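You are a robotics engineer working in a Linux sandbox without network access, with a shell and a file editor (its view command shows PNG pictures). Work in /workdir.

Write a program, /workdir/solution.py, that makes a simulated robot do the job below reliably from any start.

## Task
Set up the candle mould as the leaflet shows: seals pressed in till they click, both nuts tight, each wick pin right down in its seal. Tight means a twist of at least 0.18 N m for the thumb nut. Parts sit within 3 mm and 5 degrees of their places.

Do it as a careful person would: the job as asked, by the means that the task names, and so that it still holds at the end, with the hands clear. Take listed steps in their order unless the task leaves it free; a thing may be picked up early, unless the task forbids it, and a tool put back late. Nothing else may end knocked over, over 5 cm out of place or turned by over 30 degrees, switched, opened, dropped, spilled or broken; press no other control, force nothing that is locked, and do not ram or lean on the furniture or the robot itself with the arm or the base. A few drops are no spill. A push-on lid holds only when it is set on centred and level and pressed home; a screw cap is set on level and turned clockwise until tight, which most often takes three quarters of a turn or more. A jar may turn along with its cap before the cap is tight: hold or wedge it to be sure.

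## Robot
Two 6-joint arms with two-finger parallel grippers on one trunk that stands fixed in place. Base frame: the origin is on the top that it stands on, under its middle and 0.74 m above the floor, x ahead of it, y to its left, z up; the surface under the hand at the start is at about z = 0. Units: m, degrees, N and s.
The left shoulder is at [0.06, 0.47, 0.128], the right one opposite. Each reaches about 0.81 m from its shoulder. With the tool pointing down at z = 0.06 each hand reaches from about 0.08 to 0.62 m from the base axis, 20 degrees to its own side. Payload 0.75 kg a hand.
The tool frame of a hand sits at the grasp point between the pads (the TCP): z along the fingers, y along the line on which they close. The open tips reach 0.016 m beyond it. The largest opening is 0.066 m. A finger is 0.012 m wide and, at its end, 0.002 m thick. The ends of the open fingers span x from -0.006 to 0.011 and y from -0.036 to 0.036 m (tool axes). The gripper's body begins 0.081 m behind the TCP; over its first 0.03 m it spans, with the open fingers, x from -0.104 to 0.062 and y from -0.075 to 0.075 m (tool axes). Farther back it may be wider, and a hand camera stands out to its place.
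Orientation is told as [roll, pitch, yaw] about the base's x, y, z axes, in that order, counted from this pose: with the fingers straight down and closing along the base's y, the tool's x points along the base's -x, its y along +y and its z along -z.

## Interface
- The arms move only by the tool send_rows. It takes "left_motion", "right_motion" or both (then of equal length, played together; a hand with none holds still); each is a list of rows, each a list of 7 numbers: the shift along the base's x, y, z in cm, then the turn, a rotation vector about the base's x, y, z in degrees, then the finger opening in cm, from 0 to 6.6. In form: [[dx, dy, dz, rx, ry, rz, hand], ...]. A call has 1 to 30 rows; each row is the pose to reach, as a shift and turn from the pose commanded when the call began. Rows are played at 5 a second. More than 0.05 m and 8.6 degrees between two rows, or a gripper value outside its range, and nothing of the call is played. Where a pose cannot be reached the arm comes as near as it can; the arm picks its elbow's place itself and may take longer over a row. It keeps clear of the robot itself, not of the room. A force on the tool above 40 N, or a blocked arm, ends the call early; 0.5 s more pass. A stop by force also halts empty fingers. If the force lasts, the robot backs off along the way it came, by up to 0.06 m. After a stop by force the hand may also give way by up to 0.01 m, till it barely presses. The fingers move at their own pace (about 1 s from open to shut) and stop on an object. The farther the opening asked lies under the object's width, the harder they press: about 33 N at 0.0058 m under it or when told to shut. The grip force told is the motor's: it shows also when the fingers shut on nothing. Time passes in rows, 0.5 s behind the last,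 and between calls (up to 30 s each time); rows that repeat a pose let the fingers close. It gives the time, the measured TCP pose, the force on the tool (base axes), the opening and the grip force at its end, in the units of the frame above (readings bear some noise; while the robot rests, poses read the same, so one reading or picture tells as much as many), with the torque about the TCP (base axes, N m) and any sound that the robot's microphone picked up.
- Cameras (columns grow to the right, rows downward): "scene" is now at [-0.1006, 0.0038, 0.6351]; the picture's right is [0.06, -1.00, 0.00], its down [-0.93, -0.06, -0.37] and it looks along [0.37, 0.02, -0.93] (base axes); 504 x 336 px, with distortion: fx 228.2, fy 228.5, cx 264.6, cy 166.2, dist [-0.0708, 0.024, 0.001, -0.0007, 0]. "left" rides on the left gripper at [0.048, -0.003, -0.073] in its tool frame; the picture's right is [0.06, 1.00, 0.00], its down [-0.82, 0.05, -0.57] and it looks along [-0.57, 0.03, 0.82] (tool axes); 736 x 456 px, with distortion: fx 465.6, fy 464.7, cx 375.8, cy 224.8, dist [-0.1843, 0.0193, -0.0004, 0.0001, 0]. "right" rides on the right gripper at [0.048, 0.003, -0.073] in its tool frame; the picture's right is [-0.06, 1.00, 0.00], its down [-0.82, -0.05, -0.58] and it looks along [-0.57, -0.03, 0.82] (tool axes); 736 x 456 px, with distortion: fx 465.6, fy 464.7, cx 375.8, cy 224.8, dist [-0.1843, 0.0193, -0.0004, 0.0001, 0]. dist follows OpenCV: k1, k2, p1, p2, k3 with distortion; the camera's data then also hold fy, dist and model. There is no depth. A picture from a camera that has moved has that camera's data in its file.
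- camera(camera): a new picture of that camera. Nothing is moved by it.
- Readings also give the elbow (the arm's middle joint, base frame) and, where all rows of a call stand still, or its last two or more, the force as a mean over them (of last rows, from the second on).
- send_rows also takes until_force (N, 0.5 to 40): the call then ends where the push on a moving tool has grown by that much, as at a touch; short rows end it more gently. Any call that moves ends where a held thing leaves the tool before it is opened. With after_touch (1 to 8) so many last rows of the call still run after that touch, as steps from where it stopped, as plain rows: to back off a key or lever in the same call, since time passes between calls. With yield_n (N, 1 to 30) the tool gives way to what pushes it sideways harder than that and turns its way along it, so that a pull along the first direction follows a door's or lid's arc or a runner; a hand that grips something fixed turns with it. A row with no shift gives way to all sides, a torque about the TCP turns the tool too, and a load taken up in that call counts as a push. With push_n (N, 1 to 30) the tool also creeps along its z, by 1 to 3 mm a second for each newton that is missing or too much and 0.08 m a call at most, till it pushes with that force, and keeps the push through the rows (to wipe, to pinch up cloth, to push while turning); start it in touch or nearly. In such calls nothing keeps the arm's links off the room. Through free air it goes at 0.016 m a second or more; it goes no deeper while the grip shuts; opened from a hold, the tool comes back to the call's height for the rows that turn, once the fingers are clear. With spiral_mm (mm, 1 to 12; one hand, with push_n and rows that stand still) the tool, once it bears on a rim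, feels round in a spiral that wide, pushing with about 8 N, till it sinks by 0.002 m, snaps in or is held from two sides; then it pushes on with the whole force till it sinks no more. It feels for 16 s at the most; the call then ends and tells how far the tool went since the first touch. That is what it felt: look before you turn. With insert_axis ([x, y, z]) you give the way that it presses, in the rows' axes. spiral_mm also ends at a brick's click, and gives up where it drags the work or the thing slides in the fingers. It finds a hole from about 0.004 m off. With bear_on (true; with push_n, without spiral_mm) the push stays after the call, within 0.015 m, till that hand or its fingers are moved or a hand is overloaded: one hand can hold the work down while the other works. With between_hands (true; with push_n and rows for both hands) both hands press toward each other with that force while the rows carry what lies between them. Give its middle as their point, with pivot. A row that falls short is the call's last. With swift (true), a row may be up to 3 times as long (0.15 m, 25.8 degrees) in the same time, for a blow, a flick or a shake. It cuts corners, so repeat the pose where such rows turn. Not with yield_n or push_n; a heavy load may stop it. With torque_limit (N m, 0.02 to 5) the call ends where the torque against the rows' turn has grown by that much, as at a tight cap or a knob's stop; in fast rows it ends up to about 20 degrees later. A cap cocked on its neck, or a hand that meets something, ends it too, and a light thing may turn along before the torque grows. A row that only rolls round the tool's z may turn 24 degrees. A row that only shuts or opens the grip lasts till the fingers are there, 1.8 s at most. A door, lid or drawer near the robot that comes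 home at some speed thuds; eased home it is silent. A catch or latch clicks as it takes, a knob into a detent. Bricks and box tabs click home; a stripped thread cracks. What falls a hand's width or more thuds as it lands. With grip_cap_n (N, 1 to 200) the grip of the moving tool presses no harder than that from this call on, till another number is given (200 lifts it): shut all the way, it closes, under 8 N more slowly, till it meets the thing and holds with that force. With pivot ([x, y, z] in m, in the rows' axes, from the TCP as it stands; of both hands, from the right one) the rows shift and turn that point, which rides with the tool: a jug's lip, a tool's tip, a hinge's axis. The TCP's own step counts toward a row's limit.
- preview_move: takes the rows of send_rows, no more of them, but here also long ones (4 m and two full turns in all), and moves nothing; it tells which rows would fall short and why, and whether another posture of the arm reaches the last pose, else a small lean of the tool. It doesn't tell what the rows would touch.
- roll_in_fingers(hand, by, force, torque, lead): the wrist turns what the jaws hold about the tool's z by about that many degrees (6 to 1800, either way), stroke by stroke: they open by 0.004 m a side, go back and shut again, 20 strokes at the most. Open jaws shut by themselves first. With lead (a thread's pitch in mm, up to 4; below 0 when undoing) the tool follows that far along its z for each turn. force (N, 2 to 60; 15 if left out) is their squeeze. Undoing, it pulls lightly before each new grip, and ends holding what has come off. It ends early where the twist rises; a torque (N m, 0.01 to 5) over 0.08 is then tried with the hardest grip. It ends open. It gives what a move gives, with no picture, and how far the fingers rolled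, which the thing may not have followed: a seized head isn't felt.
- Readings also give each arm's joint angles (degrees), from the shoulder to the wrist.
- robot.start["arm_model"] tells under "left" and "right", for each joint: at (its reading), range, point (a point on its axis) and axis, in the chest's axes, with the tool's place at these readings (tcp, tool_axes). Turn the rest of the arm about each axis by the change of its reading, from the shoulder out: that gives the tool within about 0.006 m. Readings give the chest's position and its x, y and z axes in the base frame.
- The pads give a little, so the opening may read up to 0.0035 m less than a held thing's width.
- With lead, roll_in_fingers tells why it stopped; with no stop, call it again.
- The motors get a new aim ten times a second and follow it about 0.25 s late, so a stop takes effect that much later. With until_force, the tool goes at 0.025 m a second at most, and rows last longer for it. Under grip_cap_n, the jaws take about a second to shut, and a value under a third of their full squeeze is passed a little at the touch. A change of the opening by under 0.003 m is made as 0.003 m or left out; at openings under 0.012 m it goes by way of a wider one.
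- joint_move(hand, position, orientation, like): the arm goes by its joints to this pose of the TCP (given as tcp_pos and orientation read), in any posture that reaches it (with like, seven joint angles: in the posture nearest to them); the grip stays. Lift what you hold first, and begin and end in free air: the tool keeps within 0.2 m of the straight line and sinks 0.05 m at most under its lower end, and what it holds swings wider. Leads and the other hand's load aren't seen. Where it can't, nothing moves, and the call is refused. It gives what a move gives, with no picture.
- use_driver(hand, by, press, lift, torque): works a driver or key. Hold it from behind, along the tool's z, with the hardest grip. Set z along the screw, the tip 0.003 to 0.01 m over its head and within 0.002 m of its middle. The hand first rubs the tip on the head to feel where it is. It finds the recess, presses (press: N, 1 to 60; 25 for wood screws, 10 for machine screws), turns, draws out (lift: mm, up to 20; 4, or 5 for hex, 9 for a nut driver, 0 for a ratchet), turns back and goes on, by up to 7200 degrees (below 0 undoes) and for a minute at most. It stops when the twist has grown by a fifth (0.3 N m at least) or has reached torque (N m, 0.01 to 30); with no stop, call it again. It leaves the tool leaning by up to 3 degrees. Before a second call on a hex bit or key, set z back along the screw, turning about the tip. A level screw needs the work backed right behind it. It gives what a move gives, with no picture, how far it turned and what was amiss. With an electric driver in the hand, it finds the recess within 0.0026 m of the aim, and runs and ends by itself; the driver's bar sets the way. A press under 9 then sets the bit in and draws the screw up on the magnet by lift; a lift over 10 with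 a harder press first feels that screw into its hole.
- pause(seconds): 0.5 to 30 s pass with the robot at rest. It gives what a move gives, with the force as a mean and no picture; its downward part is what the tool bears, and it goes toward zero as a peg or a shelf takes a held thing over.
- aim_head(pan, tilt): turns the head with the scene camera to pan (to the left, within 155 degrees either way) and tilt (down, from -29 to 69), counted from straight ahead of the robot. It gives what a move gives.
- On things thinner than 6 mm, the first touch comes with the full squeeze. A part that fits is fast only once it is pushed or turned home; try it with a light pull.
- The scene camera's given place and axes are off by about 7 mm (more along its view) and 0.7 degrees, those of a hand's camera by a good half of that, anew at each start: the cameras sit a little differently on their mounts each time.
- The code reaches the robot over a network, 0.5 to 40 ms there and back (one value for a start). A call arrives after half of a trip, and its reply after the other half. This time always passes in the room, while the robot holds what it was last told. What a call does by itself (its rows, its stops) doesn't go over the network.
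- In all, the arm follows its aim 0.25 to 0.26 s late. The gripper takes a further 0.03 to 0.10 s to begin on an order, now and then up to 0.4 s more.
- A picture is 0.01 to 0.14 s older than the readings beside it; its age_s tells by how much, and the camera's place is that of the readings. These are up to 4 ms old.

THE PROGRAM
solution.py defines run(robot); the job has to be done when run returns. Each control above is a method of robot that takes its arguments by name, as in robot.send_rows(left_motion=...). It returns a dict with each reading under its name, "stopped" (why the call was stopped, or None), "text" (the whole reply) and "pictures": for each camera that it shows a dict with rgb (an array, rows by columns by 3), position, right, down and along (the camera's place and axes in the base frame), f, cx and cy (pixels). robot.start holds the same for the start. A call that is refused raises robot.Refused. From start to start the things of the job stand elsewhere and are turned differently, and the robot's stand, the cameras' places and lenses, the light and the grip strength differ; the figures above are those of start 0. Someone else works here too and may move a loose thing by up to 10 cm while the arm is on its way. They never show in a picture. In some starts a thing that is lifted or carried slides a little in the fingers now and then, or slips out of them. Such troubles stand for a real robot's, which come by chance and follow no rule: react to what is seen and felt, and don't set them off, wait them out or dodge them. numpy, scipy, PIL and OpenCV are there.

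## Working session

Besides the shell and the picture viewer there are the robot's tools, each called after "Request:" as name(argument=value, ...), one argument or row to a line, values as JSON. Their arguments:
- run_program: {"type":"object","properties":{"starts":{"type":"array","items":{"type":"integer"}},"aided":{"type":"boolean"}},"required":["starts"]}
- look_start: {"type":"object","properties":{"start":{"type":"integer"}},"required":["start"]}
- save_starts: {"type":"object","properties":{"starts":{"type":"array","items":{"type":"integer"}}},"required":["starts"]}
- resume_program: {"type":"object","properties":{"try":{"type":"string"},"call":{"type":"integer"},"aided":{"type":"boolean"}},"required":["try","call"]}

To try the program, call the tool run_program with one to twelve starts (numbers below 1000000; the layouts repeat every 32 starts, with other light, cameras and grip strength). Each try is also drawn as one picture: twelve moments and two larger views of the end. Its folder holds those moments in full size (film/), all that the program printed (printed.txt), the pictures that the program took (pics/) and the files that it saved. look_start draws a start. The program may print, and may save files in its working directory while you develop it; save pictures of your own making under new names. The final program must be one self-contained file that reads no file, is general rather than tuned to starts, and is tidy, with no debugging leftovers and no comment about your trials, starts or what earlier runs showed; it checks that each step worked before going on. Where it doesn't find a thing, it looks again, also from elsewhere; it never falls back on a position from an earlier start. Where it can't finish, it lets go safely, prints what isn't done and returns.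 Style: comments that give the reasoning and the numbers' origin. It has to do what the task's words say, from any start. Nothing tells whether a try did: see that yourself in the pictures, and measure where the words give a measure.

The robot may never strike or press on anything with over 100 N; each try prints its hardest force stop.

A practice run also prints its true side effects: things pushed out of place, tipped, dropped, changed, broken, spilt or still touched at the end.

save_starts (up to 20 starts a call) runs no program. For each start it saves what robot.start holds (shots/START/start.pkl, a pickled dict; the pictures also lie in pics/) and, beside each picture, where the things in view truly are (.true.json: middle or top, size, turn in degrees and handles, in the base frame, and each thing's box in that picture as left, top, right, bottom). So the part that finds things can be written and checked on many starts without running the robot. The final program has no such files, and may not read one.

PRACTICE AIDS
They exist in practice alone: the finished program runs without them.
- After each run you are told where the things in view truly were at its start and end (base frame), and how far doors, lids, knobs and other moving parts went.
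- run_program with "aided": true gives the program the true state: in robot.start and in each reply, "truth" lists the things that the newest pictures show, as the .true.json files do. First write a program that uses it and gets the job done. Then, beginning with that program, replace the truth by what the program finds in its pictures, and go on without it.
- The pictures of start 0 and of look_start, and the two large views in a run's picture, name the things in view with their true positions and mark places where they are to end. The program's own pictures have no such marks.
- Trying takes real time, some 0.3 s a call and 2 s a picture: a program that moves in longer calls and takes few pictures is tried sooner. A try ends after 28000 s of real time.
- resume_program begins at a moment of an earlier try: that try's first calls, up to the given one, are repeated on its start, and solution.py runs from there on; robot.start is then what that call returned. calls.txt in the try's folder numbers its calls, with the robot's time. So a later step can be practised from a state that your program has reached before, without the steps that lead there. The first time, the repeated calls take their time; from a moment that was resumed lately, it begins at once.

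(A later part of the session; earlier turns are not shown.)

```bash
cd /workdir; cat src/m9_job.py
```

```text
# ---------------------------------------------------------------------------
# The job
# ---------------------------------------------------------------------------

# For each kind: the height of its underside where it can first touch the mould, the height at
# which it is let go, and the push in N that seats it. A nut comes to rest where the thread
# begins. A pin is let go 14 mm high, where the fingers still clear the bridge, and then pushed down.
WAY_IN = {"seal": (BASE_TOP, SEAT_Z["seal"], 6), "tube": (43 * MM, SEAT_Z["tube"], 8),
          "pan": (POST_TOP, SEAT_Z["pan"], 6), "bridge": (POST_TOP, SEAT_Z["bridge"], 6),
          "nut": (POST_TOP, 146.5 * MM, 2), "pin": (139 * MM, 40 * MM, 0)}
LIFT = 45 * MM
HOVER = 15 * MM
# Six turns of 1.25 mm bring a nut down on the bridge. One nut alone would lever the stack up and
# prise the seals out, so the two are tightened by turns, through these twists in N m. They are
# readings, which include 0.05 of the wrist's friction; the third thus gives the 0.18 asked for,
# and the last a margin, if the pads don't slip first (at 0.33 to 0.45, by the grip's strength).
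NUT_PITCH = 1.25 * MM
NUT_TWISTS = (0.12, 0.18, 0.24, 0.3)
WIDEST_ROLL = 160 * DEG
# Where to aim, in mm, when a part has failed to go in. x is the way that the hand's camera
# looks, along which it judges least well.
SECOND_AIMS = [(0, 0), (0, 0), (1.2, 0), (-1.2, 0), (0, 0), (0, 1.2), (0, -1.2), (2.5, 0), (-2.5, 0)]


def nut_height(nut):
    return WAY_IN["nut"][1] - NUT_PITCH * nut.turned / (2 * np.pi)


class NutHold:
    """A hand at a nut on its post. `axis` is where the post stands as this arm reckons, `rolls` the
    range of the last joint that keeps clear of the other hand."""

    def __init__(self, arm, nut, axis, rolls):
        self.arm, self.nut, self.axis, self.rolls, self.twist = arm, nut, axis, rolls, 0.0

    def loosen_grip(self):
        """The twist is taken off the wrist before the fingers open."""
        if self.arm.opening == 0:
            self.arm.roll(-self.arm.lag()[5])
            self.arm.set_fingers(38 * MM)

    def grip_anew(self):
        """The fingertips stay 3.5 mm above the nut's underside, and so above the bridge."""
        arm, height = self.arm, self.nut.pose[2, 3]
        q = joints_for(arm.shoulder, pose(FINGERS_DOWN, (*self.axis, height + 19.5 * MM)))
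        self.loosen_grip()
        # Swinging back, the open fingers only have to miss the nut and the bridge.
        arm.settle(arm.tool(np.r_[q[:5], arm.q()[5]]), (0, 0, 10 * MM), 0.8 * MM + 0.3 * (height - SEAT_Z["nut"]))
        arm.roll(self.rolls[0] - arm.q()[5])
        arm.settle(arm.tool(np.r_[q[:5], arm.q()[5]]), (0, 0, 10 * MM), 0.6 * MM)
        arm.set_fingers(0)
        if abs(arm.read("opening") - 26.5 * MM) > 3 * MM:
            raise Trouble("the fingers did not close on the nut")

    def turn(self, angle, **options):
        """Turns by the angle, or as far as the wrist goes. Returns False if it was stopped."""
        arm, nut = self.arm, self.nut
        if arm.opening > 0 or arm.q()[5] > self.rolls[1] - 12 * DEG:
            self.grip_anew()
        begun = arm.q()[5]
        free = arm.roll(min(angle, self.rolls[1] - begun), **options)
        nut.turned += arm.q()[5] - begun
        nut.pose[2, 3] = max(nut_height(nut), SEAT_Z["nut"])
        NOTE("stroke", arm.hand, nut_height(nut), nut.turned, arm.read("torque"), arm.read("opening"))  # DEV
        if nut_height(nut) < SEAT_Z["nut"] - 2 * MM:
            raise Trouble("a nut does not get tight")
        return free

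    def run_down(self, above):
        """One long stroke toward a height above the bridge. Returns False if the nut is there
        already or meets resistance."""
        way = (nut_height(self.nut) - SEAT_Z["nut"] - above) / NUT_PITCH * 2 * np.pi
        return way > 10 * DEG and self.turn(way, torque_limit=0.2)

    def tighten(self, step):
        if not self.run_down(0.3 * MM):
            self.turn(step)
            # A reading's noise is 0.03 N m, so it is smoothed.
            self.twist += (-self.arm.tool(self.arm.q_read())[:3, 2] @ self.arm.read("torque") - self.twist) / 2


class Plan:
    """pick is None for a part already in hand. If not final, place is a spot on the table at
    which the part changes hands or grips."""

    def __init__(self, cost, pick, place, final):
        self.cost, self.pick, self.place, self.final = cost, pick, place, final


class Job(Bench):

    def __init__(self, robot):
        super().__init__(robot)
        # An extra cost for each (part, arm, lean) that has led to trouble.
        self.shunned = collections.Counter()

    # ----- planning

    def allowed(self, station):
        """The controller keeps the arm off the robot by rules of its own, so it is asked."""
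        if station.allowed is None:
            self.make_way_for(station.arm)
            station.allowed = station.arm.allows(station.arm.reach(station.tool))
        return station.allowed

    def free_spots(self, part, room, goal):
        """Poses at which the part could be set down, those on its way to the goal first."""
        places = TABLE[::14, ::14][self.area[::14, ::14]]
        detour = [norm(p - part.pose[:3, 3]) + 1.5 * norm(p - goal[:3, 3]) for p in places]
        for place in places[np.argsort(detour)]:
            for yaw in [0] if part.round else range(0, 360, 30):
                if place[0] > 0.08 and room.has_space(part, upright(*place[:2], yaw * DEG)):
                    yield upright(*place[:2], yaw * DEG)

    def plan(self, part, x, aside=False):
        """The easiest way to get the part to its seat, x along the base."""
        entry, release, _ = WAY_IN[part.kind]
        goal, room = self.base.pose @ upright(x, 0, 0, release), self.room(part)

        def usable(hands, at, rise, taking):
            found = {(arm, grip): best_station(arm, grip, part, at, room, grip.wide if taking else grip.loose, rise)
                     for arm, grip in hands}
            for (arm, grip), station in found.items():
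                if station:
                    station.cost += self.shunned[part, arm, grip.lean]
            return {hand: station for hand, station in found.items() if station}

        def pairs(picks, places, final):
            return sorted((Plan(hand[1].cost + place.cost + (picks[hand].cost if picks[hand] else 0), picks[hand], place, final)
                           for hand, place in places.items() if hand in picks), key=lambda plan: plan.cost)

        def holds(hands):
            held = {(arm, arm.grip): None for arm in self.arms if arm.load is part}
            return held or usable(hands, part.pose, LIFT, True)

        rise = entry - release + HOVER
        seats = usable(itertools.product(self.arms, grips_of(part)), goal, rise, False)
        picks = holds(seats)
        plans = [] if aside else pairs(picks, usable(picks, goal, rise, False) if part.held else seats, True)
        # A cost over 10 means gaps of a few millimetres; a change of grip is safer than that.
        if part.kind != "pin" and not (plans and plans[0].cost < 10):
            picks = holds(itertools.product(self.arms, grips_of(part, relay=True)))
            seats = dict(sorted(seats.items(), key=lambda item: item[1].cost + item[0][1].cost)[:8])
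            relays = []
            for spot in self.free_spots(part, room, goal) if picks else []:
                onward = pairs(usable(seats, spot, LIFT, True), seats, True)
                for plan in pairs(picks, usable(picks, spot, LIFT, False), False)[:3] if onward else []:
                    plan.cost += onward[0].cost + 5
                    relays.append(plan)
                if len(relays) > 20:
                    break
            plans = sorted(plans + relays, key=lambda plan: plan.cost)
        for plan in plans[:20]:
            if (plan.pick is None or self.allowed(plan.pick)) and self.allowed(plan.place):
                return plan
        raise Trouble(f"no grip gets the {part.name} to its seat")

    # ----- taking up

    def lookout(self, pick):
        """Above the part and, if the fingers lean forward, back far enough for the camera to see it."""
        arm, room = pick.arm, self.room()
        pinch, backward = apply(pick.tool, PINCH), np.cross(pick.tool[:3, 1], -UP)
        options = []
        for up, back in itertools.product((LIFT, 0.065, 0.09), (0, 0.02, 0.04, 0.06)):
            tool = shifted(pick.tool, up * UP + back * backward)
            q, ray = arm.reach(tool), apply(inverse(tool @ arm.mount), pinch)
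            if q is not None:
                # The picture's upper edge is at a slope of 0.5.
                unseen = max(-ray[1] / ray[2] - 0.25, 0)
                tight = max(10 * MM - room.clearance(arm, q, Body(pick.grip.wide)), 0)
                options.append((up + back + unseen + 20 * tight, q))
        return min(options, key=lambda option: option[0])[1]

    def measure(self, part, view, play=2):
        """The pose at which a close view shows a part, or None if it isn't there. Its height is
        taken as known within `play` millimetres."""
        found = []
        for flip in (0,) if part.round else (0, np.pi):
            seen = copy.copy(part)
            seen.pose = part.pose @ pose(about_z(flip))
            turning = 0 if part.round else 3
            for spread in (sizes(9, 9, 1.5 * play, 0, 0, turning), np.zeros(6)):
                frame = pose(p=apply(seen.pose, part.height * UP))
                fit = fit_parts(view, [seen], self.standing(part), frame, sizes(5, 5, play, 0, 0, turning), spread)
                seen.pose = fit.motion @ seen.pose
            found.append((fit.support, seen.pose))
            NOTE("measure", part.name, flip, fit.support, fit.count, seen.pose, part.pose)  # DEV
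        support, at = max(found, key=lambda item: item[0])
        return at if support > BORNE_OUT else None

    def take(self, part, pick):
        arm, grip = pick.arm, pick.grip
        arm.opening = grip.wide
        self.go(arm, self.lookout(pick))
        seen, before = self.measure(part, self.look(arm)), part.pose
        if seen is None:
            self.find_again(part)
            raise Moved(f"the {part.name} was not where it had been seen")
        # A height that seems wrong is the arm's error, so it counts for this grip alone.
        part.pose = upright(*seen[:2, 3], yaw_of(seen), before[2, 3])
        q = arm.reach(part.pose @ inverse(before) @ pick.tool)
        if q is None or norm(gap(before, seen)[3:]) > 1 or self.room(part).clearance(arm, q, Body(grip.wide)) < MM:
            raise Trouble(f"the {part.name} needs another grip")
        at = seen @ inverse(before) @ pick.part_pose
        tool = at @ grip.pose
        arm.glide(raised(tool, LIFT))
        arm.move(arm.line(raised(tool, 12 * MM), 10 * MM) + arm.line(tool, 4 * MM, raised(tool, 12 * MM)))
        arm.settle(tool, PINCH, 0.7 * MM)
        arm.set_fingers(0)
        # The pads give by up to 3.5 mm, and a seal squashes by an eighth.
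        short = grip.width - arm.read("opening")
        NOTE("grip", part.name, short, arm.read("grip_force"), at, arm.tool())  # DEV
        if not -2 * MM < short < 4 * MM + grip.width / 6 * (part.kind == "seal"):
            arm.set_fingers(grip.wide)
            self.withdraw(arm)
            last = part.middle()
            self.find_again(part)
            raise (Moved if norm(part.middle() - last) > 5 * MM else Trouble)(f"the fingers did not close on the {part.name}")
        arm.load, arm.grip, arm.grasp, part.held = part, copy.copy(grip), inverse(at) @ arm.tool(), True
        # A pin may wedge in its block, and a new grip frees it. So whatever stands in something
        # is drawn out in steps, each a pull of under 20 N.
        for height in (10 * MM, 21 * MM, 32 * MM) if before[2, 3] > 2 * MM else ():
            arm.glide(raised(tool, height), 4 * MM)
            if arm.tool()[2, 3] < tool[2, 3] + height - 7.5 * MM:
                self.let_go(arm, part.pose)
                self.withdraw(arm)
                raise Trouble(f"the {part.name} sticks")
        arm.glide(raised(tool, LIFT), 6 * MM)

    # ----- setting down

    def fit_grasp(self, arm, view):
        """How the part sits in the fingers: much as it was taken, unless it has clearly slid along
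        the pads or swung about them."""
        part, tool = arm.load, arm.tool()
        if part.kind == "seal":
            part.squash = min(1, (arm.read("opening") + 0.5 * MM) / (2 * part.r - 5.4 * MM))
        swing = 0.7 if part.kind in ("seal", "tube") else 2
        found = []
        for bonus, sigma, spread in ((0.1, sizes(1.5, 1, 1.5, 1, swing, 1), sizes(3, 1.5, 3, 0, 0, 0)),
                                     (0.0, sizes(6, 1, 6, 1, 8, 1), sizes(12, 1.5, 12, 0, 16, 0))):
            part.pose = tool @ inverse(arm.grasp)
            for _ in range(1 + (not bonus)):
                fit = fit_parts(view, [part], [], tool @ pose(p=PINCH), sigma, spread)
                part.pose, spread = fit.motion @ part.pose, spread / 6
            found.append((fit.support + bonus, part.pose))
            NOTE("grasp", part.name, fit.support, fit.count, untwist(inverse(tool @ pose(p=PINCH)) @ part.pose @ arm.grasp @ pose(p=PINCH)), part.pose)  # DEV
        support, part.pose = max(found, key=lambda item: item[0])
        if support < BORNE_OUT:
            part.pose = tool @ inverse(arm.grasp)
        if part.kind == "pin":
            # The camera looks along the shaft, so only the tip tells how far the pin has swung.
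            frame = pose(tool[:3, :3], apply(part.pose, 123 * MM * UP))
            fit = Fit(view, edges_in(view, [part], [])[0][2:], frame, sizes(0, 0, 0, 0, 5, 0) + 1e-6, sizes(0, 0, 0, 0, 7, 0))
            NOTE("tip", fit.support, fit.count, fit.x[4] / DEG)  # DEV
            if fit.support > BORNE_OUT:
                part.pose = fit.motion @ part.pose
                part.pose = fit_parts(view, [part], [], frame, sizes(1, 1, 1, 1, 1, 1), np.zeros(6), (2, 2)).motion @ part.pose
            NOTE("grasp", part.name, fit.support, fit.count, untwist(inverse(tool @ pose(p=PINCH)) @ part.pose @ arm.grasp @ pose(p=PINCH)), part.pose)  # DEV
        arm.grasp = arm.grip.pose = inverse(part.pose) @ tool

    def hover(self, place):
        """Carries the part to above its place and looks at it there. A pin is held beside the
        bridge, on the side away from the camera, so that its tip shows against the pan."""
        arm, across = place.arm, self.base.pose[:3, 1]
        tool = raised(place.part_pose @ arm.grasp, place.rise)
        if arm.load.kind == "pin":
            tool = shifted(tool, 14 * MM * across * np.sign(across @ (place.part_pose - tool @ arm.mount)[:3, 3]))
        q = joints_for(arm.shoulder, tool)
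        if q is None:
            raise Trouble(f"out of the {arm.hand} arm's reach")
        self.go(arm, q)
        view = self.look(arm)
        self.fit_grasp(arm, view)
        return view

    def has_swung(self, arm):
< truncated lines 279-295 >
...ead("force"))  # DEV
            if not done or arm.tool()[2, 3] > tool[2, 3] + height + 4 * MM:
                return False
            # Caught on one post, a long part doesn't stop the arm: it swings in the fingers, and jams lower down.
            if stage == 0 and not part.round and self.has_swung(arm):
                return False
        done = arm.press(tool, -push * UP)
        NOTE("stage", part.name, 0, gap(tool, arm.tool()), arm.read("force"))  # DEV
        return done and arm.tool()[2, 3] < tool[2, 3] + 3.5 * MM

    def withdraw(self, arm):
        """Straight up till the fingers are free to open or shut."""
        path = max((self.room().way_up(arm, arm.q(), Body(opening)) for opening in (0, OPEN)), key=len)[1:]
        if path:
            arm.move(arm.line(arm.tool(path[0]), 4 * MM) + path[1:])

    def let_go(self, arm, at):
        """The push is taken off first, or the hand would drop as the fingers open."""
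        part = arm.load
        arm.follow([arm.q()], hold=0)
        arm.set_fingers(arm.grip.loose)
        arm.load, part.held, part.pose, part.squash = None, False, at, 1.0

    def put_down(self, place):
        self.hover(place)
        self.lower(place.arm, place.part_pose, 4 * MM, 4)
        self.let_go(place.arm, place.part_pose)
        self.withdraw(place.arm)

    def mould_is_gone(self):
        support, weight, at = appraise(self.base, self.base.pose, [self.overview()], self.standing())
        NOTE("gone", support, weight, gap(self.base.pose, at))  # DEV
        return weight > 0.05 and (support < 0.3 or norm(gap(self.base.pose, at)[:2]) > 6 * MM)

    def put_in(self, place, misses):
        """Brings the held part into the mould. Returns False if it didn't go in and is back above."""
        arm, part = place.arm, place.arm.load
        entry, release, push = WAY_IN[part.kind]
        view = self.hover(place)
        if part.kind == "nut" and (np.hypot(*apply(inverse(arm.grasp), 8 * MM * UP)[:2]) > 2 * MM or tilt_of(arm.grasp) < 176 * DEG):
            raise Askew("the nut is not on the axis of the hand's roll")
        frame = raised(place.part_pose, entry - release)
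        fit = fit_parts(view, self.mould(), self.standing() + [part], frame, sizes(1.5, 1.5, 0.7, 0.05, 0.05, 0.4),
                        sizes(4, 4, 0, 0, 0, 1))
        NOTE("local", part.name, fit.support, fit.count, gap(frame, fit.motion @ frame))  # DEV
        seen = fit.support > BORNE_OUT and fit.count > 30
        if not seen and self.mould_is_gone():
            self.find_mould()
            raise Moved("the mould has been moved")
        at = (fit.motion if seen else np.eye(4)) @ place.part_pose
        at = at @ pose(p=MM * np.r_[SECOND_AIMS[misses % len(SECOND_AIMS)], 0])
        heard = len(self.link.sounds)
        down = self.lower(arm, at, entry - release, push)
        if part.kind == "seal":
            for harder in (16, 24) if down else ():
                if "snap" not in self.link.sounds[heard:]:
                    arm.press(at @ arm.grasp, -harder * UP)
                    NOTE("stage", part.name, -harder * MM, gap(at @ arm.grasp, arm.tool()), arm.read("force"))  # DEV
            down = "snap" in self.link.sounds[heard:]
        if down and (part.kind != "nut" or self.start_thread(arm)):
            return True
        arm.glide(raised(at @ arm.grasp, place.rise), 6 * MM)
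        return False

    # ----- the nuts

    def start_thread(self, arm):
        """Turns a nut that rests on its post by a third of a turn and tries it with a light pull.
        A loose one rises by 6 mm; one that holds stays, or at least shows as a force."""
        angle = min(120 * DEG, 165 * DEG - arm.aim[5])
        begun = arm.aim[5]
        free = arm.roll(angle, torque_limit=0.2)
        tool = arm.tool()
        arm.press(tool, 4 * UP)
        NOTE("pull", gap(tool, arm.tool())[:3], arm.read("force"))  # DEV
        holds = free and (arm.tool()[2, 3] < tool[2, 3] + 2 * MM or arm.read("force")[2] < -16)
        if arm.aim is None:
            arm.take_charge()
        if holds:
            arm.load.turned = angle
        else:
            arm.roll(begun - arm.aim[5])
        return holds

    def leave_on_post(self, arm, nut, x):
        """Runs a nut down to near the bridge now, while the other hand is away and the wrist has
        its whole range."""
        hold = NutHold(arm, nut, (arm.tool() @ inverse(arm.grasp))[:2, 3], (-WIDEST_ROLL, WIDEST_ROLL))
        self.let_go(arm, self.base.pose @ upright(x, 0, 0, nut_height(nut)))
        nut.placed = True
        try:
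            while hold.run_down(0.8 * MM):
                pass
        finally:
            hold.loosen_grip()
            self.withdraw(arm)

    def straddle(self, arm, nut):
        """Brings a hand's fingers round a nut, its bulky side turned from the other post."""
        outward = nut.pose[:2, 3] - self.base.pose[:2, 3]
        q = joints_for(arm.shoulder, pose(leaning(np.arctan2(outward[1], outward[0]), 0), nut.pose[:3, 3] + 45 * MM * UP))
        rolls = np.clip(q[5] + np.array([-100, 100]) * DEG, -WIDEST_ROLL, WIDEST_ROLL)
        arm.opening = 44 * MM
        self.drive(arm, np.r_[q[:5], np.clip(q[5], *rolls)])
        seen = self.measure(nut, self.look(arm), 0.4)
        if seen is None:
            raise Trouble("a nut is not to be seen on its post")
        arm.glide(pose(arm.tool()[:3, :3], (*seen[:2, 3], nut.pose[2, 3] + 23 * MM)), 5 * MM)
        return NutHold(arm, nut, seen[:2, 3], rolls)

    def tighten_nuts(self):
        """Each hand takes a nut. Both are brought to each twist before either goes on to the next."""
        nuts = sorted((p for p in self.kit if p.kind == "nut"), key=lambda p: -p.pose[1, 3])
        for _ in range(3):
            holds = []
            try:
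                self.make_way_for(self.arms[0])
                for arm, nut in zip(self.arms, nuts):
                    holds.append(self.straddle(arm, nut))
                for asked in NUT_TWISTS:
                    # From one twist to the next is about five steps; more at the end is slipping.
                    for _ in range(12 if asked == NUT_TWISTS[-1] else 200):
                        for hold in holds:
                            if hold.twist < asked:
                                hold.tighten((6 if asked == NUT_TWISTS[0] else 2) * DEG)
                    NOTE("level", asked, [hold.twist for hold in holds])  # DEV
                if min(hold.twist for hold in holds) > NUT_TWISTS[-2]:
                    return
            except Trouble as trouble:
                print(f"nuts: {trouble}")
                NOTE("trouble", str(trouble))  # DEV
            finally:
                for hold in holds:
                    hold.loosen_grip()
                for hold in holds:
                    self.withdraw(hold.arm)
            self.check_mould()
        raise Trouble("the nuts could not be tightened")

    # ----- checking

    def check_mould(self):
        if self.view_mould()[1] is None:
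            self.find_mould()

    def excess_height(self, part):
        """How much higher than its pose in the mould the part is seen, or None if it isn't seen
        there from either of two places."""
        view = None
        for _ in range(2):
            view, displaced = self.view_mould(part, view)
            if displaced is None:
                self.find_mould()
                continue
            seen = copy.copy(part)
            seen.pose = displaced @ part.pose
            fit = fit_parts(view, [seen], self.standing(part), pose(p=seen.middle()), sizes(0.8, 0.8, 6, 0.3, 0.3, 0.3),
                            sizes(1.5, 1.5, 12, 0, 0, 0))
            NOTE("seated", part.name, fit.support, fit.count, fit.x)  # DEV
            if fit.support > BORNE_OUT:
                return fit.x[2]
        return None

    def poke(self, part, excess):
        """Pushes a part that stands high in the mould down with the shut fingertips, 3 mm at a time
        so as not to bear hard on it if it sticks."""
        room = self.room(part)
        options = [best_station(arm, poke, part, part.pose, room, 0, 25 * MM) for arm in self.arms for poke in pokes_of(part)]
        options = sorted(filter(None, options), key=lambda s: s.cost + s.grip.cost + norm(s.arm.tool()[:3, 3] - s.tool[:3, 3]) * 4)
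        station = next((s for s in options[:6] if self.allowed(s)), None)
        if station is None:
            raise Trouble(f"no finger gets at the {part.name}")
        arm, above = station.arm, raised(station.tool, excess + 14 * MM)
        arm.opening = 0
        self.go(arm, arm.reach(above) if arm.reach(above) is not None else arm.reach(raised(station.tool, 25 * MM)))
        arm.settle(raised(station.tool, excess + 5 * MM), (0, 0, 16 * MM), 0.7 * MM)
        for height in [*np.arange(excess - 2 * MM, MM, -3 * MM), 0]:
            arm.press(raised(station.tool, height), -2 * UP, 1.5 * MM)
            NOTE("poke", gap(station.tool, arm.tool()), arm.read("force"))  # DEV
            if arm.tool()[2, 3] > station.tool[2, 3] + height + 2.5 * MM:
                break
        arm.glide(above)

    def check_seat(self, part):
        """A pin mostly drops into the hole in its seal, but may stay on the funnel above it and
        then gets a push. Whatever still does not sit right counts as loose again."""
        excess = self.excess_height(part)
        for _ in range(2):
            if part.kind == "pin" and excess is not None and excess > 1.8 * MM:
                self.poke(part, excess)
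                excess = self.excess_height(part)
        # Nothing can sit too low; a little of that is the error of a steep view.
        if excess is not None and -5 * MM < excess < 2.5 * MM:
            return
        part.placed = False
        if excess is None:
            self.find_again(part)
        else:
            part.pose = raised(part.pose, excess)
        raise Trouble(f"the {part.name} does not sit right")

    # ----- the leaflet's steps

    def recover(self):
        """After a stop: looks for a part that has left the fingers."""
        for arm in self.arms:
            if arm.load:
                self.link.call("pause", seconds=1.5)
                if arm.read("opening") < arm.grip.width * 0.6:
                    part, arm.load = arm.load, None
                    part.held, part.squash = False, 1.0
                    part.pose = arm.tool() @ inverse(arm.grasp)
                    self.find_again(part)

    def leave_in_mould(self, arm, part, x):
        seat = self.base.pose @ upright(x, 0, 0, SEAT_Z[part.kind])
        # A pin may not have gone all the way down.
        self.let_go(arm, raised(seat, 8 * MM * (part.kind == "pin")))
        part.placed = True
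        try:
            self.withdraw(arm)
        finally:
            part.pose = seat

    def install(self, part, x):
        misses, aside = 0, False
        for _ in range(25):
            plan = None
            try:
                if part.pose is None:
                    self.find_again(part)
                if not part.placed:
                    plan = self.plan(part, x, aside and part.held)
                    NOTE("plan", part.name, plan.cost, plan.final, plan.place.arm.hand, plan.place.grip.lean, plan.place.part_pose)  # DEV
                    aside = False
                    if plan.pick:
                        self.take(part, plan.pick)
                    if not plan.final:
                        self.put_down(plan.place)
                        continue
                    if not self.put_in(plan.place, misses):
                        misses += 1
                        aside = misses % 4 == 0 and part.kind != "pin"
                        if misses % 2 == 0:
                            self.check_mould()
                        continue
                    (self.leave_on_post if part.kind == "nut" else self.leave_in_mould)(plan.place.arm, part, x)
                # A nut has been tried by pulling on it.
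                return part.kind == "nut" or self.check_seat(part)
            except Lost:
                raise
            except Trouble as trouble:
                print(f"{part.name}: {trouble}")
                NOTE("trouble", str(trouble))  # DEV
                if plan and not isinstance(trouble, (Moved, Askew)):
                    self.shunned[part, plan.place.arm, plan.place.grip.lean] += 3
                aside = isinstance(trouble, Askew)
                self.recover()
        raise Trouble(f"the {part.name} could not be put in")

    def easiest(self, jobs):
        costs = []
        for job in jobs if len(jobs) > 1 else []:
            try:
                costs.append(self.plan(*job).cost)
            except Trouble:
                costs.append(np.inf)
            if costs[-1] < 3:
                break
        return jobs[int(np.argmin(costs or [0]))]

    def step(self, kind):
        """One step of the leaflet. Within it, whatever is easiest goes first, which also makes
        room for the rest."""
        while True:
            loose = [p for p in self.kit if p.kind == kind and not p.placed]
            if not loose:
                return
            filled = [apply(inverse(self.base.pose), p.middle())[0] for p in self.kit if p.kind == kind and p.placed]
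            empty = [x for x in {"nut": (-POST_X, POST_X), "pin": SOCKET_X[::-1]}.get(kind, (0,))
                     if all(abs(x - other) > 0.02 for other in filled)]
            # The hand comes from the small end with the pins, so the far ones go in first.
            jobs = [(p, x) for p in loose for x in ([SOCKET_X[p.size]] if p.r else empty[:1 if kind == "pin" else 2])]
            self.install(*self.easiest(jobs))

    def set_aside(self, arm):
        """Lays what a hand still holds on the table. A pin can't stand, and is laid flat."""
        part, room = arm.load, self.room()
        for spot in itertools.islice(self.free_spots(part, room, arm.tool()), 200):
            at = spot @ pose(about_y(90 * DEG), (-0.06, 0, 11 * MM)) if part.kind == "pin" else spot
            place = best_station(arm, arm.grip, part, at, room, arm.grip.loose, LIFT)
            if place and self.allowed(place):
                return self.put_down(place)

    def clear_hands(self):
        for arm in self.arms:
            try:
                if arm.load:
                    self.set_aside(arm)
                self.park(arm)
            except Trouble as trouble:
                print(f"The {arm.hand} hand is not clear: {trouble}.")


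def run(robot):
    job = Job(robot)
    steps = ["survey", "seal", "tube", "pan", "bridge", "nut", "tightening", "pin"]
    try:
        while steps:
            {"survey": job.survey, "tightening": job.tighten_nuts}.get(steps[0], lambda: job.step(steps[0]))()
            steps.pop(0)
        print("The mould is set up.")
    except Trouble as trouble:
        print(f"Stopped: {trouble}. Steps not done: {', '.join(steps)}.")
    job.clear_hands()
```

```bash
cd /workdir; sed -n 275,300p src/m9_job.py; cat src/m1_math.py src/m4_plan.py
```

```text
        self.fit_grasp(arm, view)
        return view

    def has_swung(self, arm):
        before = arm.grasp
        self.fit_grasp(arm, self.look(arm))
        return abs(untwist(inverse(before) @ arm.grasp)[4]) > 1.5 * DEG

    def lower(self, arm, at, entry, push):
        """Lowers the held part to the pose `at`. It is lined up 4 mm above `entry`, the height over
        that pose at which it can first touch, and goes on in stages so that it never bears hard
        on something that blocks it. Returns whether it got down."""
        part, tool = arm.load, at @ arm.grasp
        if arm.reach(tool) is None or self.room(part).clearance(arm, arm.reach(tool), Body(arm.grip.width)) < -MM:
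            raise Trouble(f"the {part.name} sits too badly in the fingers")
        above = raised(tool, entry + 4 * MM)
        arm.glide(above, 5 * MM)
        arm.settle(above, inverse(arm.grasp)[:3, 3], 0.4 * MM, 0.04 if part.round else 0.09)
        for stage, height in enumerate(np.arange(entry - (8 if part.round else 6) * MM, 4 * MM, -22 * MM)):
            done = arm.follow(arm.line(raised(tool, height), 3 * MM))
            NOTE("stage", part.name, height, gap(raised(tool, height), arm.tool()), arm.read("force"))  # DEV
            if not done or arm.tool()[2, 3] > tool[2, 3] + height + 4 * MM:
                return False
            # Caught on one post, a long part doesn't stop the arm: it swings in the fingers, and jams lower down.
            if stage == 0 and not part.round and self.has_swung(arm):
                return False
import collections
import copy
import heapq
import itertools

import cv2
import numpy as np
from scipy.linalg import block_diag
from scipy.spatial import ConvexHull
from scipy.spatial.transform import Rotation

MM = 1e-3
DEG = np.pi / 180
UP = np.array([0, 0, 1.0])
NOTE = lambda *a: None  # DEV


class Trouble(Exception):
    """A step did not work; the caller may try it again."""


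class Moved(Trouble):
    """A thing has been moved, and found again."""


class Askew(Trouble):
    """A part sits so badly in the fingers that it has to be set down and taken anew."""


class Lost(Trouble):
    """A thing is nowhere to be seen."""


# ---------------------------------------------------------------------------
# Poses: 4 x 4 matrices, metres and radians
# ---------------------------------------------------------------------------

def pose(R=np.eye(3), p=(0, 0, 0)):
    M = np.eye(4)
    M[:3, :3], M[:3, 3] = R, p
    return M


def inverse(M):
    return pose(M[:3, :3].T, -M[:3, :3].T @ M[:3, 3])


def turn(w):
    return cv2.Rodrigues(np.asarray(w, float))[0]


def turn_of(R):
    return Rotation.from_matrix(R).as_rotvec()


def twist(x):
    return pose(turn(x[3:6]), x[:3])


def untwist(M):
    return np.r_[M[:3, 3], turn_of(M[:3, :3])]


def about_x(a):
    c, s = np.cos(a), np.sin(a)
    return np.array([[1, 0, 0], [0, c, -s], [0, s, c]])


def about_y(a):
    c, s = np.cos(a), np.sin(a)
    return np.array([[c, 0, s], [0, 1, 0], [-s, 0, c]])


def about_z(a):
    c, s = np.cos(a), np.sin(a)
    return np.array([[c, -s, 0], [s, c, 0], [0, 0, 1]])


def apply(M, P):
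    return np.asarray(P) @ M[:3, :3].T + M[:3, 3]


def shifted(M, d):
    return pose(M[:3, :3], M[:3, 3] + d)


def raised(M, h):
    return shifted(M, (0, 0, h))


def nudged(M, x):
    """M shifted by x[:3] and turned by x[3:] about its own origin, both in the outer axes."""
    return pose(turn(x[3:6]) @ M[:3, :3], M[:3, 3] + x[:3])


def gap(M, goal):
    """The nudge that takes M to goal."""
    return np.r_[goal[:3, 3] - M[:3, 3], turn_of(goal[:3, :3] @ M[:3, :3].T)]


def upright(x, y, yaw=0.0, z=0.0):
    return pose(about_z(yaw), (x, y, z))


def yaw_of(M):
    return np.arctan2(M[1, 0], M[0, 0])


def tilt_of(M):
    return np.arccos(np.clip(M[2, 2], -1, 1))


def norm(v):
    return float(np.linalg.norm(v))


def wrap(a):
    return (a + np.pi) % (2 * np.pi) - np.pi


# ---------------------------------------------------------------------------
# Arm geometry, read off robot.start["arm_model"]
# ---------------------------------------------------------------------------

FINGERS_DOWN = np.diag([-1.0, 1.0, -1.0])
SHOULDER = {"left": np.array([0.06, 0.47, 0.128]), "right": np.array([0.06, -0.47, 0.128])}
UPPER_ARM = np.array([0.05955, 0, 0.3])
FOREARM, HAND = 0.3, 0.1997
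# The joints turn about z, y, y, z, y, z. These are the left arm's ranges as planned with; the
# right arm's mirror them. preview_move refuses the waist beyond 77 degrees inward and 64
# outward. The elbow is kept from straightening and the wrist bent one way, off their
# singular poses.
JOINT_RANGE = np.array([(-75.5, 62), (-62, 66), (33, 157), (-125, 125), (16, 120), (-167, 167)]) * DEG


def skeleton(shoulder, q):
    """Points on the six joint axes, the axes, and the tool pose, given the shoulder's pose."""
    R, p, points, axes = shoulder[:3, :3], shoulder[:3, 3], [], []
    for j, link in enumerate([None, None, UPPER_ARM, None, (0, 0, FOREARM), None]):
        if link is not None:
            p = p + R @ link
        roll = j in (0, 3, 5)
        points.append(p)
        axes.append(R[:, 2 if roll else 1])
        R = R @ (about_z if roll else about_y)(q[j])
    return np.array(points), np.array(axes), pose(R, p + HAND * R[:, 2])


def forward(shoulder, q):
    return skeleton(shoulder, q)[2]


def jacobian(shoulder, q, at=None):
    points, axes, tool = skeleton(shoulder, q)
    at = tool[:3, 3] if at is None else at
    return np.hstack([np.cross(axes, at - points), axes]).T


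def joints_for(shoulder, M):
    """The elbow-up, wrist-bent joint angles for a tool pose; None beyond the arm's length."""
    M = inverse(shoulder) @ M
    d = M[:3, 3] - HAND * M[:3, 2]
    upper, crook = norm(UPPER_ARM), np.arctan2(UPPER_ARM[0], UPPER_ARM[2])
    c = (d @ d - upper ** 2 - FOREARM ** 2) / (2 * upper * FOREARM)
    if abs(c) > 1:
        return None
    bend = np.arccos(c)
    waist = np.arctan2(d[1], d[0])
    lift = (np.arctan2(np.hypot(d[0], d[1]), d[2]) - crook
            - np.arctan2(FOREARM * np.sin(bend), upper + FOREARM * c))
    elbow = bend + crook
    W = (about_z(waist) @ about_y(lift + elbow)).T @ M[:3, :3]
    return np.array([waist, lift, elbow, np.arctan2(W[1, 2], W[0, 2]),
                     np.arccos(np.clip(W[2, 2], -1, 1)), np.arctan2(W[2, 1], -W[2, 0])])


def leeway(hand, q):
    """How far each joint is from the nearer end of its range."""
    q = q if hand == "left" else q * (-1, 1, 1, -1, 1, -1)
    return np.minimum(q - JOINT_RANGE[:, 0], JOINT_RANGE[:, 1] - q)


def leaning(azimuth, lean):
    """Tool axes with the fingers closing level. The camera looks toward azimuth; a positive
    lean swings the fingers that way (camera below), a negative one back (camera on top)."""
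    return about_z(azimuth) @ about_y(-lean) @ FINGERS_DOWN
# ---------------------------------------------------------------------------
# Choosing a grip
# ---------------------------------------------------------------------------

# Where the pads bear on a thing, in the tool frame: on the fingers' middle line, 8 mm from the tips.
PINCH = np.array([2.5, 0, 8]) * MM


class Grip:
    """A way to hold a part: the tool's pose in the part's frame and the width between the pads."""

    def __init__(self, at, azimuth, lean, width, cost, spare=16 * MM):
        R = leaning(azimuth * DEG, lean * DEG)
        self.pose = pose(R, np.array(at) * MM - R @ PINCH)
        self.lean, self.width, self.cost = lean, width, cost
        self.wide = min(OPEN, width + spare)
        self.loose = min(OPEN, width + 7 * MM)


def pokes_of(part):
    """The shut fingertips, 8 mm beyond the pinch, on the middle of a part's top."""
    return [Grip(part.height / MM * UP - 8 * leaning(0, lean * DEG)[:, 2], 0, lean, 0, (lean / 20) ** 2)
            for lean in range(-20, 21, 10)]


def grips_of(part, relay=False):
    """Grips with the part standing upright. relay adds those that only serve to shift it."""
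    if part.kind == "seal":
        return [Grip((0, 0, 24.5), 0, lean, 2 * part.r - 4.6 * MM, (lean / 50) ** 2)
                for lean in range(-50, 61, 10)]
    if part.kind == "tube":
        return [Grip((0, 0, 60), 0, lean, 2 * part.r, (lean / 50) ** 2) for lean in range(-50, 51, 10)]
    if part.kind == "nut":
        # To be turned, it has to be on the last joint's axis.
        return [Grip((0 if lean else -PINCH[0] / MM, 0, 11.5), 0, lean, 28 * MM, (lean / 50) ** 2)
                for lean in (range(-30, 31, 10) if relay else [0])]
    if part.kind == "pin":
        return [Grip((0, 0, 122), 0, lean, 14 * MM, ((lean + 62) / 15) ** 2) for lean in (-70, -65, -60, -55)]
    width, z = (58 * MM, 13) if part.kind == "pan" else (18 * MM, 11.5)
    grips = [Grip((x, 0, z), azimuth, lean, width, (lean / 30) ** 2 + (x / 25) ** 2)
             for x in (range(-45, 46, 15) if relay else (-15, 0, 15))
             for azimuth in (0, 180) for lean in range(-40 if relay else -20, 41 if relay else 21, 10)]
    if relay and part.kind == "pan":
        # Across one of the two end compartments, which lets the tool lean the other way.
        grips += [Grip((x, 0, 20), azimuth, lean, 26.5 * MM, 4 + (lean / 30) ** 2, 12 * MM)
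                  for x in (-97.7, 97.7) for azimuth in (90, -90) for lean in range(-30, 31, 10)]
    return grips


class Station:
    """The arm at a part's place with a given grip: where it takes the part up or sets it down."""

    def __init__(self, arm, grip, part_pose, rise, cost):
        self.arm, self.grip, self.part_pose, self.rise, self.cost = arm, grip, part_pose, rise, cost
        self.tool, self.allowed = part_pose @ grip.pose, None


def best_station(arm, grip, part, at, room, opening, rise):
    """The best way, if there is one, to bring this grip to a part at the pose `at`, coming
    straight down from `rise` above. A round part may be met from any side."""
    comfort = np.array([3, 5, 15, 50, 20, 12]) * DEG
    reachable = []
    for spin in range(0, 360, 6) if part.round else [0]:
        spun = at @ pose(about_z(spin * DEG))
        low = arm.reach(spun @ grip.pose)
        high = None if low is None else arm.reach(raised(spun @ grip.pose, rise))
        if high is not None and np.abs(high - low).max() < 1:
            strain = np.maximum(1 - np.minimum(leeway(arm.hand, low), leeway(arm.hand, high)) / comfort, 0)
            reachable.append((2 * strain @ strain + 0.05 * low[5] ** 2, spun, low, high))
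    best, body = None, Body(opening)
    for effort, spun, low, high in sorted(reachable, key=lambda way: way[0]):
        if best and best.cost < effort + 0.1:
            break
        tight = room.clearance(arm, low, body)
        # Being close from above is harmless, so the sideways gap is taken a little higher.
        side = room.clearance(arm, low + (high - low) * min(1, 12 * MM / rise), body) if tight > 1.5 * MM else 0
        cost = effort + max(2 - side / (10 * MM), 0) ** 2 * 2 + max(1 - tight / (3 * MM), 0)
        if side > 4 * MM and not (best and best.cost < cost):
            best = Station(arm, grip, spun, rise, cost)
    return best
```

```bash
cd /workdir; cat src/m2_shapes.py
```

```text
# ---------------------------------------------------------------------------
# The kit. Sizes were measured in close-up pictures. A part's frame has its origin
# in the middle of its underside, z up, and x from the small mould to the large one.
# ---------------------------------------------------------------------------

SIZES = ("small", "medium", "large")
SOCKET_X = np.array([-56.1, -7.1, 50]) * MM
TUBE_R = np.array([16, 20, 24]) * MM
POST_X, POST_R, POST_TOP = 98 * MM, 4 * MM, 152 * MM
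BASE_TOP = 20 * MM
FLANGE = 15 * MM
# Height of each part's underside in the finished mould.
SEAT_Z = {"seal": 15 * MM, "tube": 31 * MM, "pan": 101 * MM, "bridge": 123 * MM,
          "nut": 139 * MM, "pin": 26 * MM}


class Cylinder:
    def __init__(self, r, z0, z1, x=0.0):
        self.r, self.z0, self.z1, self.x = r, z0, z1, x

    def ring(self, r, z, n):
        a = np.arange(n) * 2 * np.pi / n
        return np.c_[self.x + r * np.cos(a), r * np.sin(a), np.full(n, z)]

    def corners(self):
        return np.vstack([self.ring(self.r, z, 12) for z in (self.z0, self.z1)])

    def loop(self):
        """Points round the side, seen from above, and their outward normals."""
        P = self.ring(self.r, 0, int(self.r / (0.5 * MM)) + 8)
        return P, (P - (self.x, 0, 0)) / self.r

    def balls(self, step):
        """Rows of x, y, z, radius that cover the surface; a rod is a string of beads."""
        if self.r < 5 * MM:
            z = np.arange(self.z1 - self.r / 2, self.z0, -4 * MM)
            return np.c_[np.full(len(z), self.x), 0 * z, z, np.full(len(z), self.r)]
        rings = [(self.r, z) for z in np.arange(self.z1, self.z0, -step)]
        rings += [(r, self.z1) for r in np.arange(self.r - step, 0, -step)]
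        P = np.vstack([self.ring(r, z, int(2 * np.pi * r / step) + 3) for r, z in rings])
        return np.c_[P, np.zeros(len(P))]

    def contains(self, P, grow):
        return ((np.hypot(P[:, 0] - self.x, P[:, 1]) < self.r + grow)
                & (P[:, 2] > self.z0 - grow) & (P[:, 2] < self.z1 + grow))

    def hides(self, P, eye, grow):
        """Which sight lines from the points P to the eye pass through the solid. It is grown all
        round but at the top, so that what stands on it isn't hidden."""
        d, o = eye - P + 1e-12, P[:, :2] - (self.x, 0)
        a, b = (d[:, :2] ** 2).sum(1), (o * d[:, :2]).sum(1)
        disc = b * b - a * ((o * o).sum(1) - (self.r + grow) ** 2)
        root = np.sqrt(np.maximum(disc, 0))
        ta, tb = (self.z0 - grow - P[:, 2]) / d[:, 2], (self.z1 - grow / 5 - P[:, 2]) / d[:, 2]
        enter = np.maximum(np.maximum((-b - root) / a, np.minimum(ta, tb)), 0)
        leave = np.minimum(np.minimum((-b + root) / a, np.maximum(ta, tb)), 1)
        return (disc > 0) & (leave > enter)


class Box:
    def __init__(self, x, y, z, corner=1.5):
        """Ranges in millimetres, and how far the upright edges are rounded."""
        self.lo, self.hi = np.array([x, y, z], float).T * MM
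        self.z0, self.z1, self.corner = self.lo[2], self.hi[2], corner * MM

    def loop(self):
        P, out = [], []
        for along, across in ((0, 1), (1, 0)):
            a, b = self.lo[along] + self.corner, self.hi[along] - self.corner
            t = np.linspace(a, b, min(int((b - a) / (3 * MM)) + 3, 36))
            for level, sign in ((self.lo[across], -1), (self.hi[across], 1)):
                P.append(np.outer(t, np.eye(3)[along]) + level * np.eye(3)[across])
                out.append(np.tile(sign * np.eye(3)[across], (len(t), 1)))
        return np.vstack(P), np.vstack(out)

    def corners(self):
        return np.array(list(itertools.product(*zip(self.lo, self.hi))))

    def balls(self, step):
        axes = [np.linspace(a, b, int((b - a) / step) + 2) for a, b in zip(self.lo, self.hi)]
        P = np.array(list(itertools.product(*axes)))
        P = P[((P[:, :2] == self.lo[:2]).any(1) | (P == self.hi).any(1))]
        return np.c_[P, np.zeros(len(P))]

    def contains(self, P, grow):
        return ((P > self.lo - grow) & (P < self.hi + grow)).all(1)

    def hides(self, P, eye, grow):
        d = eye - P + 1e-12
        ta, tb = (self.lo - grow - P) / d, (self.hi + (grow, grow, -grow / 5) - P) / d
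        return np.minimum(np.maximum(ta, tb).min(1), 1) > np.maximum(np.minimum(ta, tb).max(1), 0)


def solids_of(kind, r):
    if kind == "seal":
        return [Cylinder(r + 1 * MM, 0, FLANGE), Cylinder(r - 2.3 * MM, FLANGE, 27 * MM)]
    if kind == "tube":
        return [Cylinder(r, 0, 75 * MM)]
    if kind == "base":
        return [Box((-115, 115), (-40, 40), (0, BASE_TOP / MM), 8)] + [
            Cylinder(POST_R, BASE_TOP, POST_TOP, s * POST_X) for s in (-1, 1)]
    return {"pan": [Box((-111, 111), (-29, 29), (0, 22))],
            "bridge": [Box((-110.8, 110.8), (-9, 9), (0, 16))],
            "nut": [Cylinder(14 * MM, 0, 16 * MM)],
            "pin": [Cylinder(1.5 * MM, 0, 113 * MM), Cylinder(7 * MM, 113 * MM, 133 * MM)],
            "block": [Box((-68, 68), (-15, 15), (0, 38))],
            # The leaflet with its prop; its frame leans with it, in the middle of its lower edge.
            "leaflet": [Box((-212, 212), (0, 165), (0, 308))]}[kind]


def hidden(P, eye, parts, grow=1.5 * MM):
    """Which of the points P the parts hide from the eye."""
    gone = np.zeros(len(P), bool)
    for part in parts:
        back = inverse(part.pose)
        for solid in part.solids:
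            gone[~gone] = solid.hides(apply(back, P[~gone]), apply(back, eye), grow)
    return gone


def planes_of(points):
    return np.unique(np.round(ConvexHull(points).equations, 6), axis=0)


class Part:
    def __init__(self, kind, size=None, at=None):
        self.kind, self.size, self.pose = kind, size, at
        self.r = TUBE_R[size] if kind in ("seal", "tube") else None
        self.name = f"{SIZES[size]} {kind}" if self.r else kind
        self.round = kind in ("seal", "tube", "nut", "pin")
        self.solids = solids_of(kind, self.r)
        self.balls = np.vstack([s.balls((18 if kind == "leaflet" else 7) * MM) for s in self.solids])
        self.corners = np.vstack([s.corners() for s in self.solids])
        self.height = self.corners[:, 2].max()
        self.placed = self.held = False
        # How much of its width a seal keeps in the grip, and how far a nut has been screwed on.
        self.squash, self.turned = 1.0, 0.0

    def middle(self):
        return apply(self.pose, (0, 0, self.height / 2))


# ---------------------------------------------------------------------------
# Clearance
# ---------------------------------------------------------------------------

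# The gripper as convex pieces in the tool frame, drawn round it in pictures that the other
# hand took. A finger is given for the +y side, with y counted from its pad.
def finger_piece(*levels):
    return MM * np.array([(x, y, z) for xs, ys, z in levels for x in xs for y in ys], float)


FINGER_TIP = finger_piece(((-4, 9), (0, 3), 16), ((-6, 10), (6,), 9), ((-15, 16), (0, 13), -8))
FINGER = finger_piece(((-15, 16), (0, 13), -8), ((-29, 29), (3,), -41), ((-20, 20), (26,), -37),
                      ((-29, 29), (4, 26), -68))
GRIPPER_BODY = [Box((-28, 22), (-75, 75), (-96, -68)).corners(),       # rail
                Box((-40, 22), (-25, 25), (-190, -96)).corners(),      # motors
                Box((22, 62), (-11, 11), (-92, -70)).corners(),        # hand camera
                Box((-104, -40), (-23, 23), (-137, -90)).corners()]    # bracket opposite
OPEN = 66 * MM
AMPLE = 40 * MM
# On its way the arm strays from the planned path by up to a centimetre.
MARGIN = 18 * MM


class Body:
    """What rides on the wrist: the gripper at some opening and perhaps a held part."""
    cache = {}

    def __init__(self, opening, held=None, grasp=None):
        key = round(opening / MM)
        if key not in self.cache:
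            pieces = [(piece + (0, key * MM / 2, 0)) * (1, side, 1)
                      for piece in (FINGER_TIP, FINGER) for side in (1, -1)] + GRIPPER_BODY
            self.cache[key] = pieces, [planes_of(p) for p in pieces]
        pieces, planes = self.cache[key]
        if held is not None:
            load = [apply(inverse(grasp), s.corners()) for s in held.solids]
            pieces, planes = pieces + load, planes + [planes_of(p) for p in load]
        self.corners, self.planes = np.vstack(pieces), np.vstack(planes).astype(np.float32)
        self.starts = np.cumsum([0] + [len(p) for p in planes[:-1]])
        self.lo, self.hi = self.corners.min(0) - AMPLE, self.corners.max(0) + AMPLE


class Room:
    """The table and everything on it, as a cloud of small balls."""

    def __init__(self, parts, extra=(), floor=0.0):
        """Everything below `floor` counts as solid."""
        self.floor = floor
        clouds = [np.c_[apply(p.pose, p.balls[:, :3]), p.balls[:, 3]] for p in parts]
        # The robot's own camera pole and arm bases. The controller refuses poses near them,
        # so they are drawn generously.
        z = np.arange(0, 0.7, 0.015)
        clouds.append(np.c_[-0.02 - 0.1 * z, 0 * z, z, np.where(z < 0.03, 0.06, 0.045)])
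        for shoulder in SHOULDER.values():
            foot = Cylinder(0.11, 0, 0.025).balls(0.015)
            clouds += [foot + (*shoulder[:2], 0, 0.005), [(*shoulder[:2], 0.06, 0.075)]]
        balls = np.vstack(clouds + list(extra))
        self.centres, self.radii = balls[:, :3].T.astype(np.float32), balls[:, 3].astype(np.float32)
        self.tall = balls[balls[:, 2] + balls[:, 3] > 0.07][::2]

    def clearance(self, arm, q, body):
        """Smallest gap between the arm and the room, counted up to AMPLE."""
        points, _, tool = skeleton(arm.shoulder, q)
        least = min(AMPLE, apply(tool, body.corners)[:, 2].min() - self.floor)
        back = inverse(tool).astype(np.float32)
        local = back[:3, :3] @ self.centres + back[:3, 3:]
        near = ((local + self.radii > body.lo[:, None]) & (local - self.radii < body.hi[:, None])).all(0)
        if near.any():
            d = body.planes[:, :3] @ local[:, near] + body.planes[:, 3:]
            d = np.min([piece.max(0) for piece in np.split(d, body.starts[1:])], axis=0)
            least = min(least, (d - self.radii[near]).min())
        # The forearm, as a capsule of 4 cm from elbow to wrist.
        elbow, along = points[2], points[4] - points[2]
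        rel = self.tall[:, :3] - elbow
        rel -= np.clip(rel @ along / (along @ along), 0, 1)[:, None] * along
        return float(min(least, (np.sqrt((rel * rel).sum(1)) - self.tall[:, 3]).min() - 0.04))

    def passable(self, arm, a, b, body, margin):
        """Whether the straight way in joint space keeps the margin. Each step is no longer
        than the gap just found allows."""
        sweep = np.abs(b - a) @ (0.7, 0.7, 0.55, 0.3, 0.3, 0.14) + 1e-9
        s = 0.0
        while s < 1:
            free = self.clearance(arm, a + s * (b - a), body)
            if free < margin:
                return False
            s += max(free - margin / 2, 3 * MM) / sweep
        return True

    def way_up(self, arm, q, body):
        """Joint angles a centimetre apart, from q straight up to where the arm is clear."""
        path, gaps, tool = [q], [self.clearance(arm, q, body)], arm.tool(q)
        while gaps[-1] < MARGIN and len(path) < 16:
            q = arm.reach(raised(tool, 0.01 * len(path)))
            if q is None or np.abs(q - path[-1]).max() > 0.3:
                break
            path.append(q)
            gaps.append(self.clearance(arm, q, body))
        return path[:np.argmax(np.array(gaps) - 0.2 * MM * np.arange(len(gaps))) + 1]

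    def has_space(self, part, at):
        """Whether the part would stand 3 cm from everything else, seen from above."""
        local = np.abs(apply(inverse(at), self.centres.T)[:, :2]) - np.abs(part.corners[:, :2]).max(0)
        return (local.max(1) - self.radii).min() > 0.03

    def route(self, arm, start, goal, body, margin):
        """Joint waypoints from start to goal: the shortest way over a small road map of poses
        above and behind both ends. Ends that are themselves tight are left and entered with
        a margin to match."""
        nodes = [start, goal]
        for q in (start, goal):
            M = arm.tool(q)
            inward = arm.shoulder[:3, 3] - M[:3, 3]
            inward = np.r_[inward[:2], 0] / norm(inward[:2])
            for up, back in itertools.product((0.03, 0.07, 0.13, 0.2), (0, 0.05, 0.12)):
                for way in (inward, np.array([-1.0, 0, 0]))[:2 if back else 1]:
                    nodes.append(arm.reach(shifted(M, way * back + (0, 0, up))))
            # Leaning the whole arm back lifts the hand even where going straight up is out of range.
            nodes += [q - (0, back * DEG, 0, 0, 0, 0) for back in (5, 12, 22) if q[1] > (back - 55) * DEG]
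            for roll in (q[5], (start[5] + goal[5]) / 2):
                nodes.append(np.r_[q[0], np.array([-20, 90, 0, 100]) * DEG, roll])
        nodes = [q for q in nodes if q is not None]
        free = [self.clearance(arm, q, body) for q in nodes]
        places = [arm.tool(q)[:3, 3] for q in nodes]
        queue, reached = [(0.0, 0.0, [0])], set()
        length = lambda i, j: norm(places[i] - places[j]) + 0.05 * np.abs(nodes[i] - nodes[j]).max()
        while queue:
            _, cost, path = heapq.heappop(queue)
            j = path[-1]
            if j in reached:
                continue
            if len(path) > 1:
                i = path[-2]
                need = min(margin, min(free[i], free[j]) - 2 * MM)
                if need < margin - 2 * MM and length(i, j) > 0.15:
                    continue
                if not self.passable(arm, nodes[i], nodes[j], body, need):
                    continue
            if j == 1:
                return [nodes[k] for k in path]
            reached.add(j)
            for k in range(1, len(nodes)):
                if k not in reached and (k == 1 or free[k] > margin):
                    step = cost + length(j, k) + 0.02
                    heapq.heappush(queue, (step + length(k, 1), step, path + [k]))
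        return None
```

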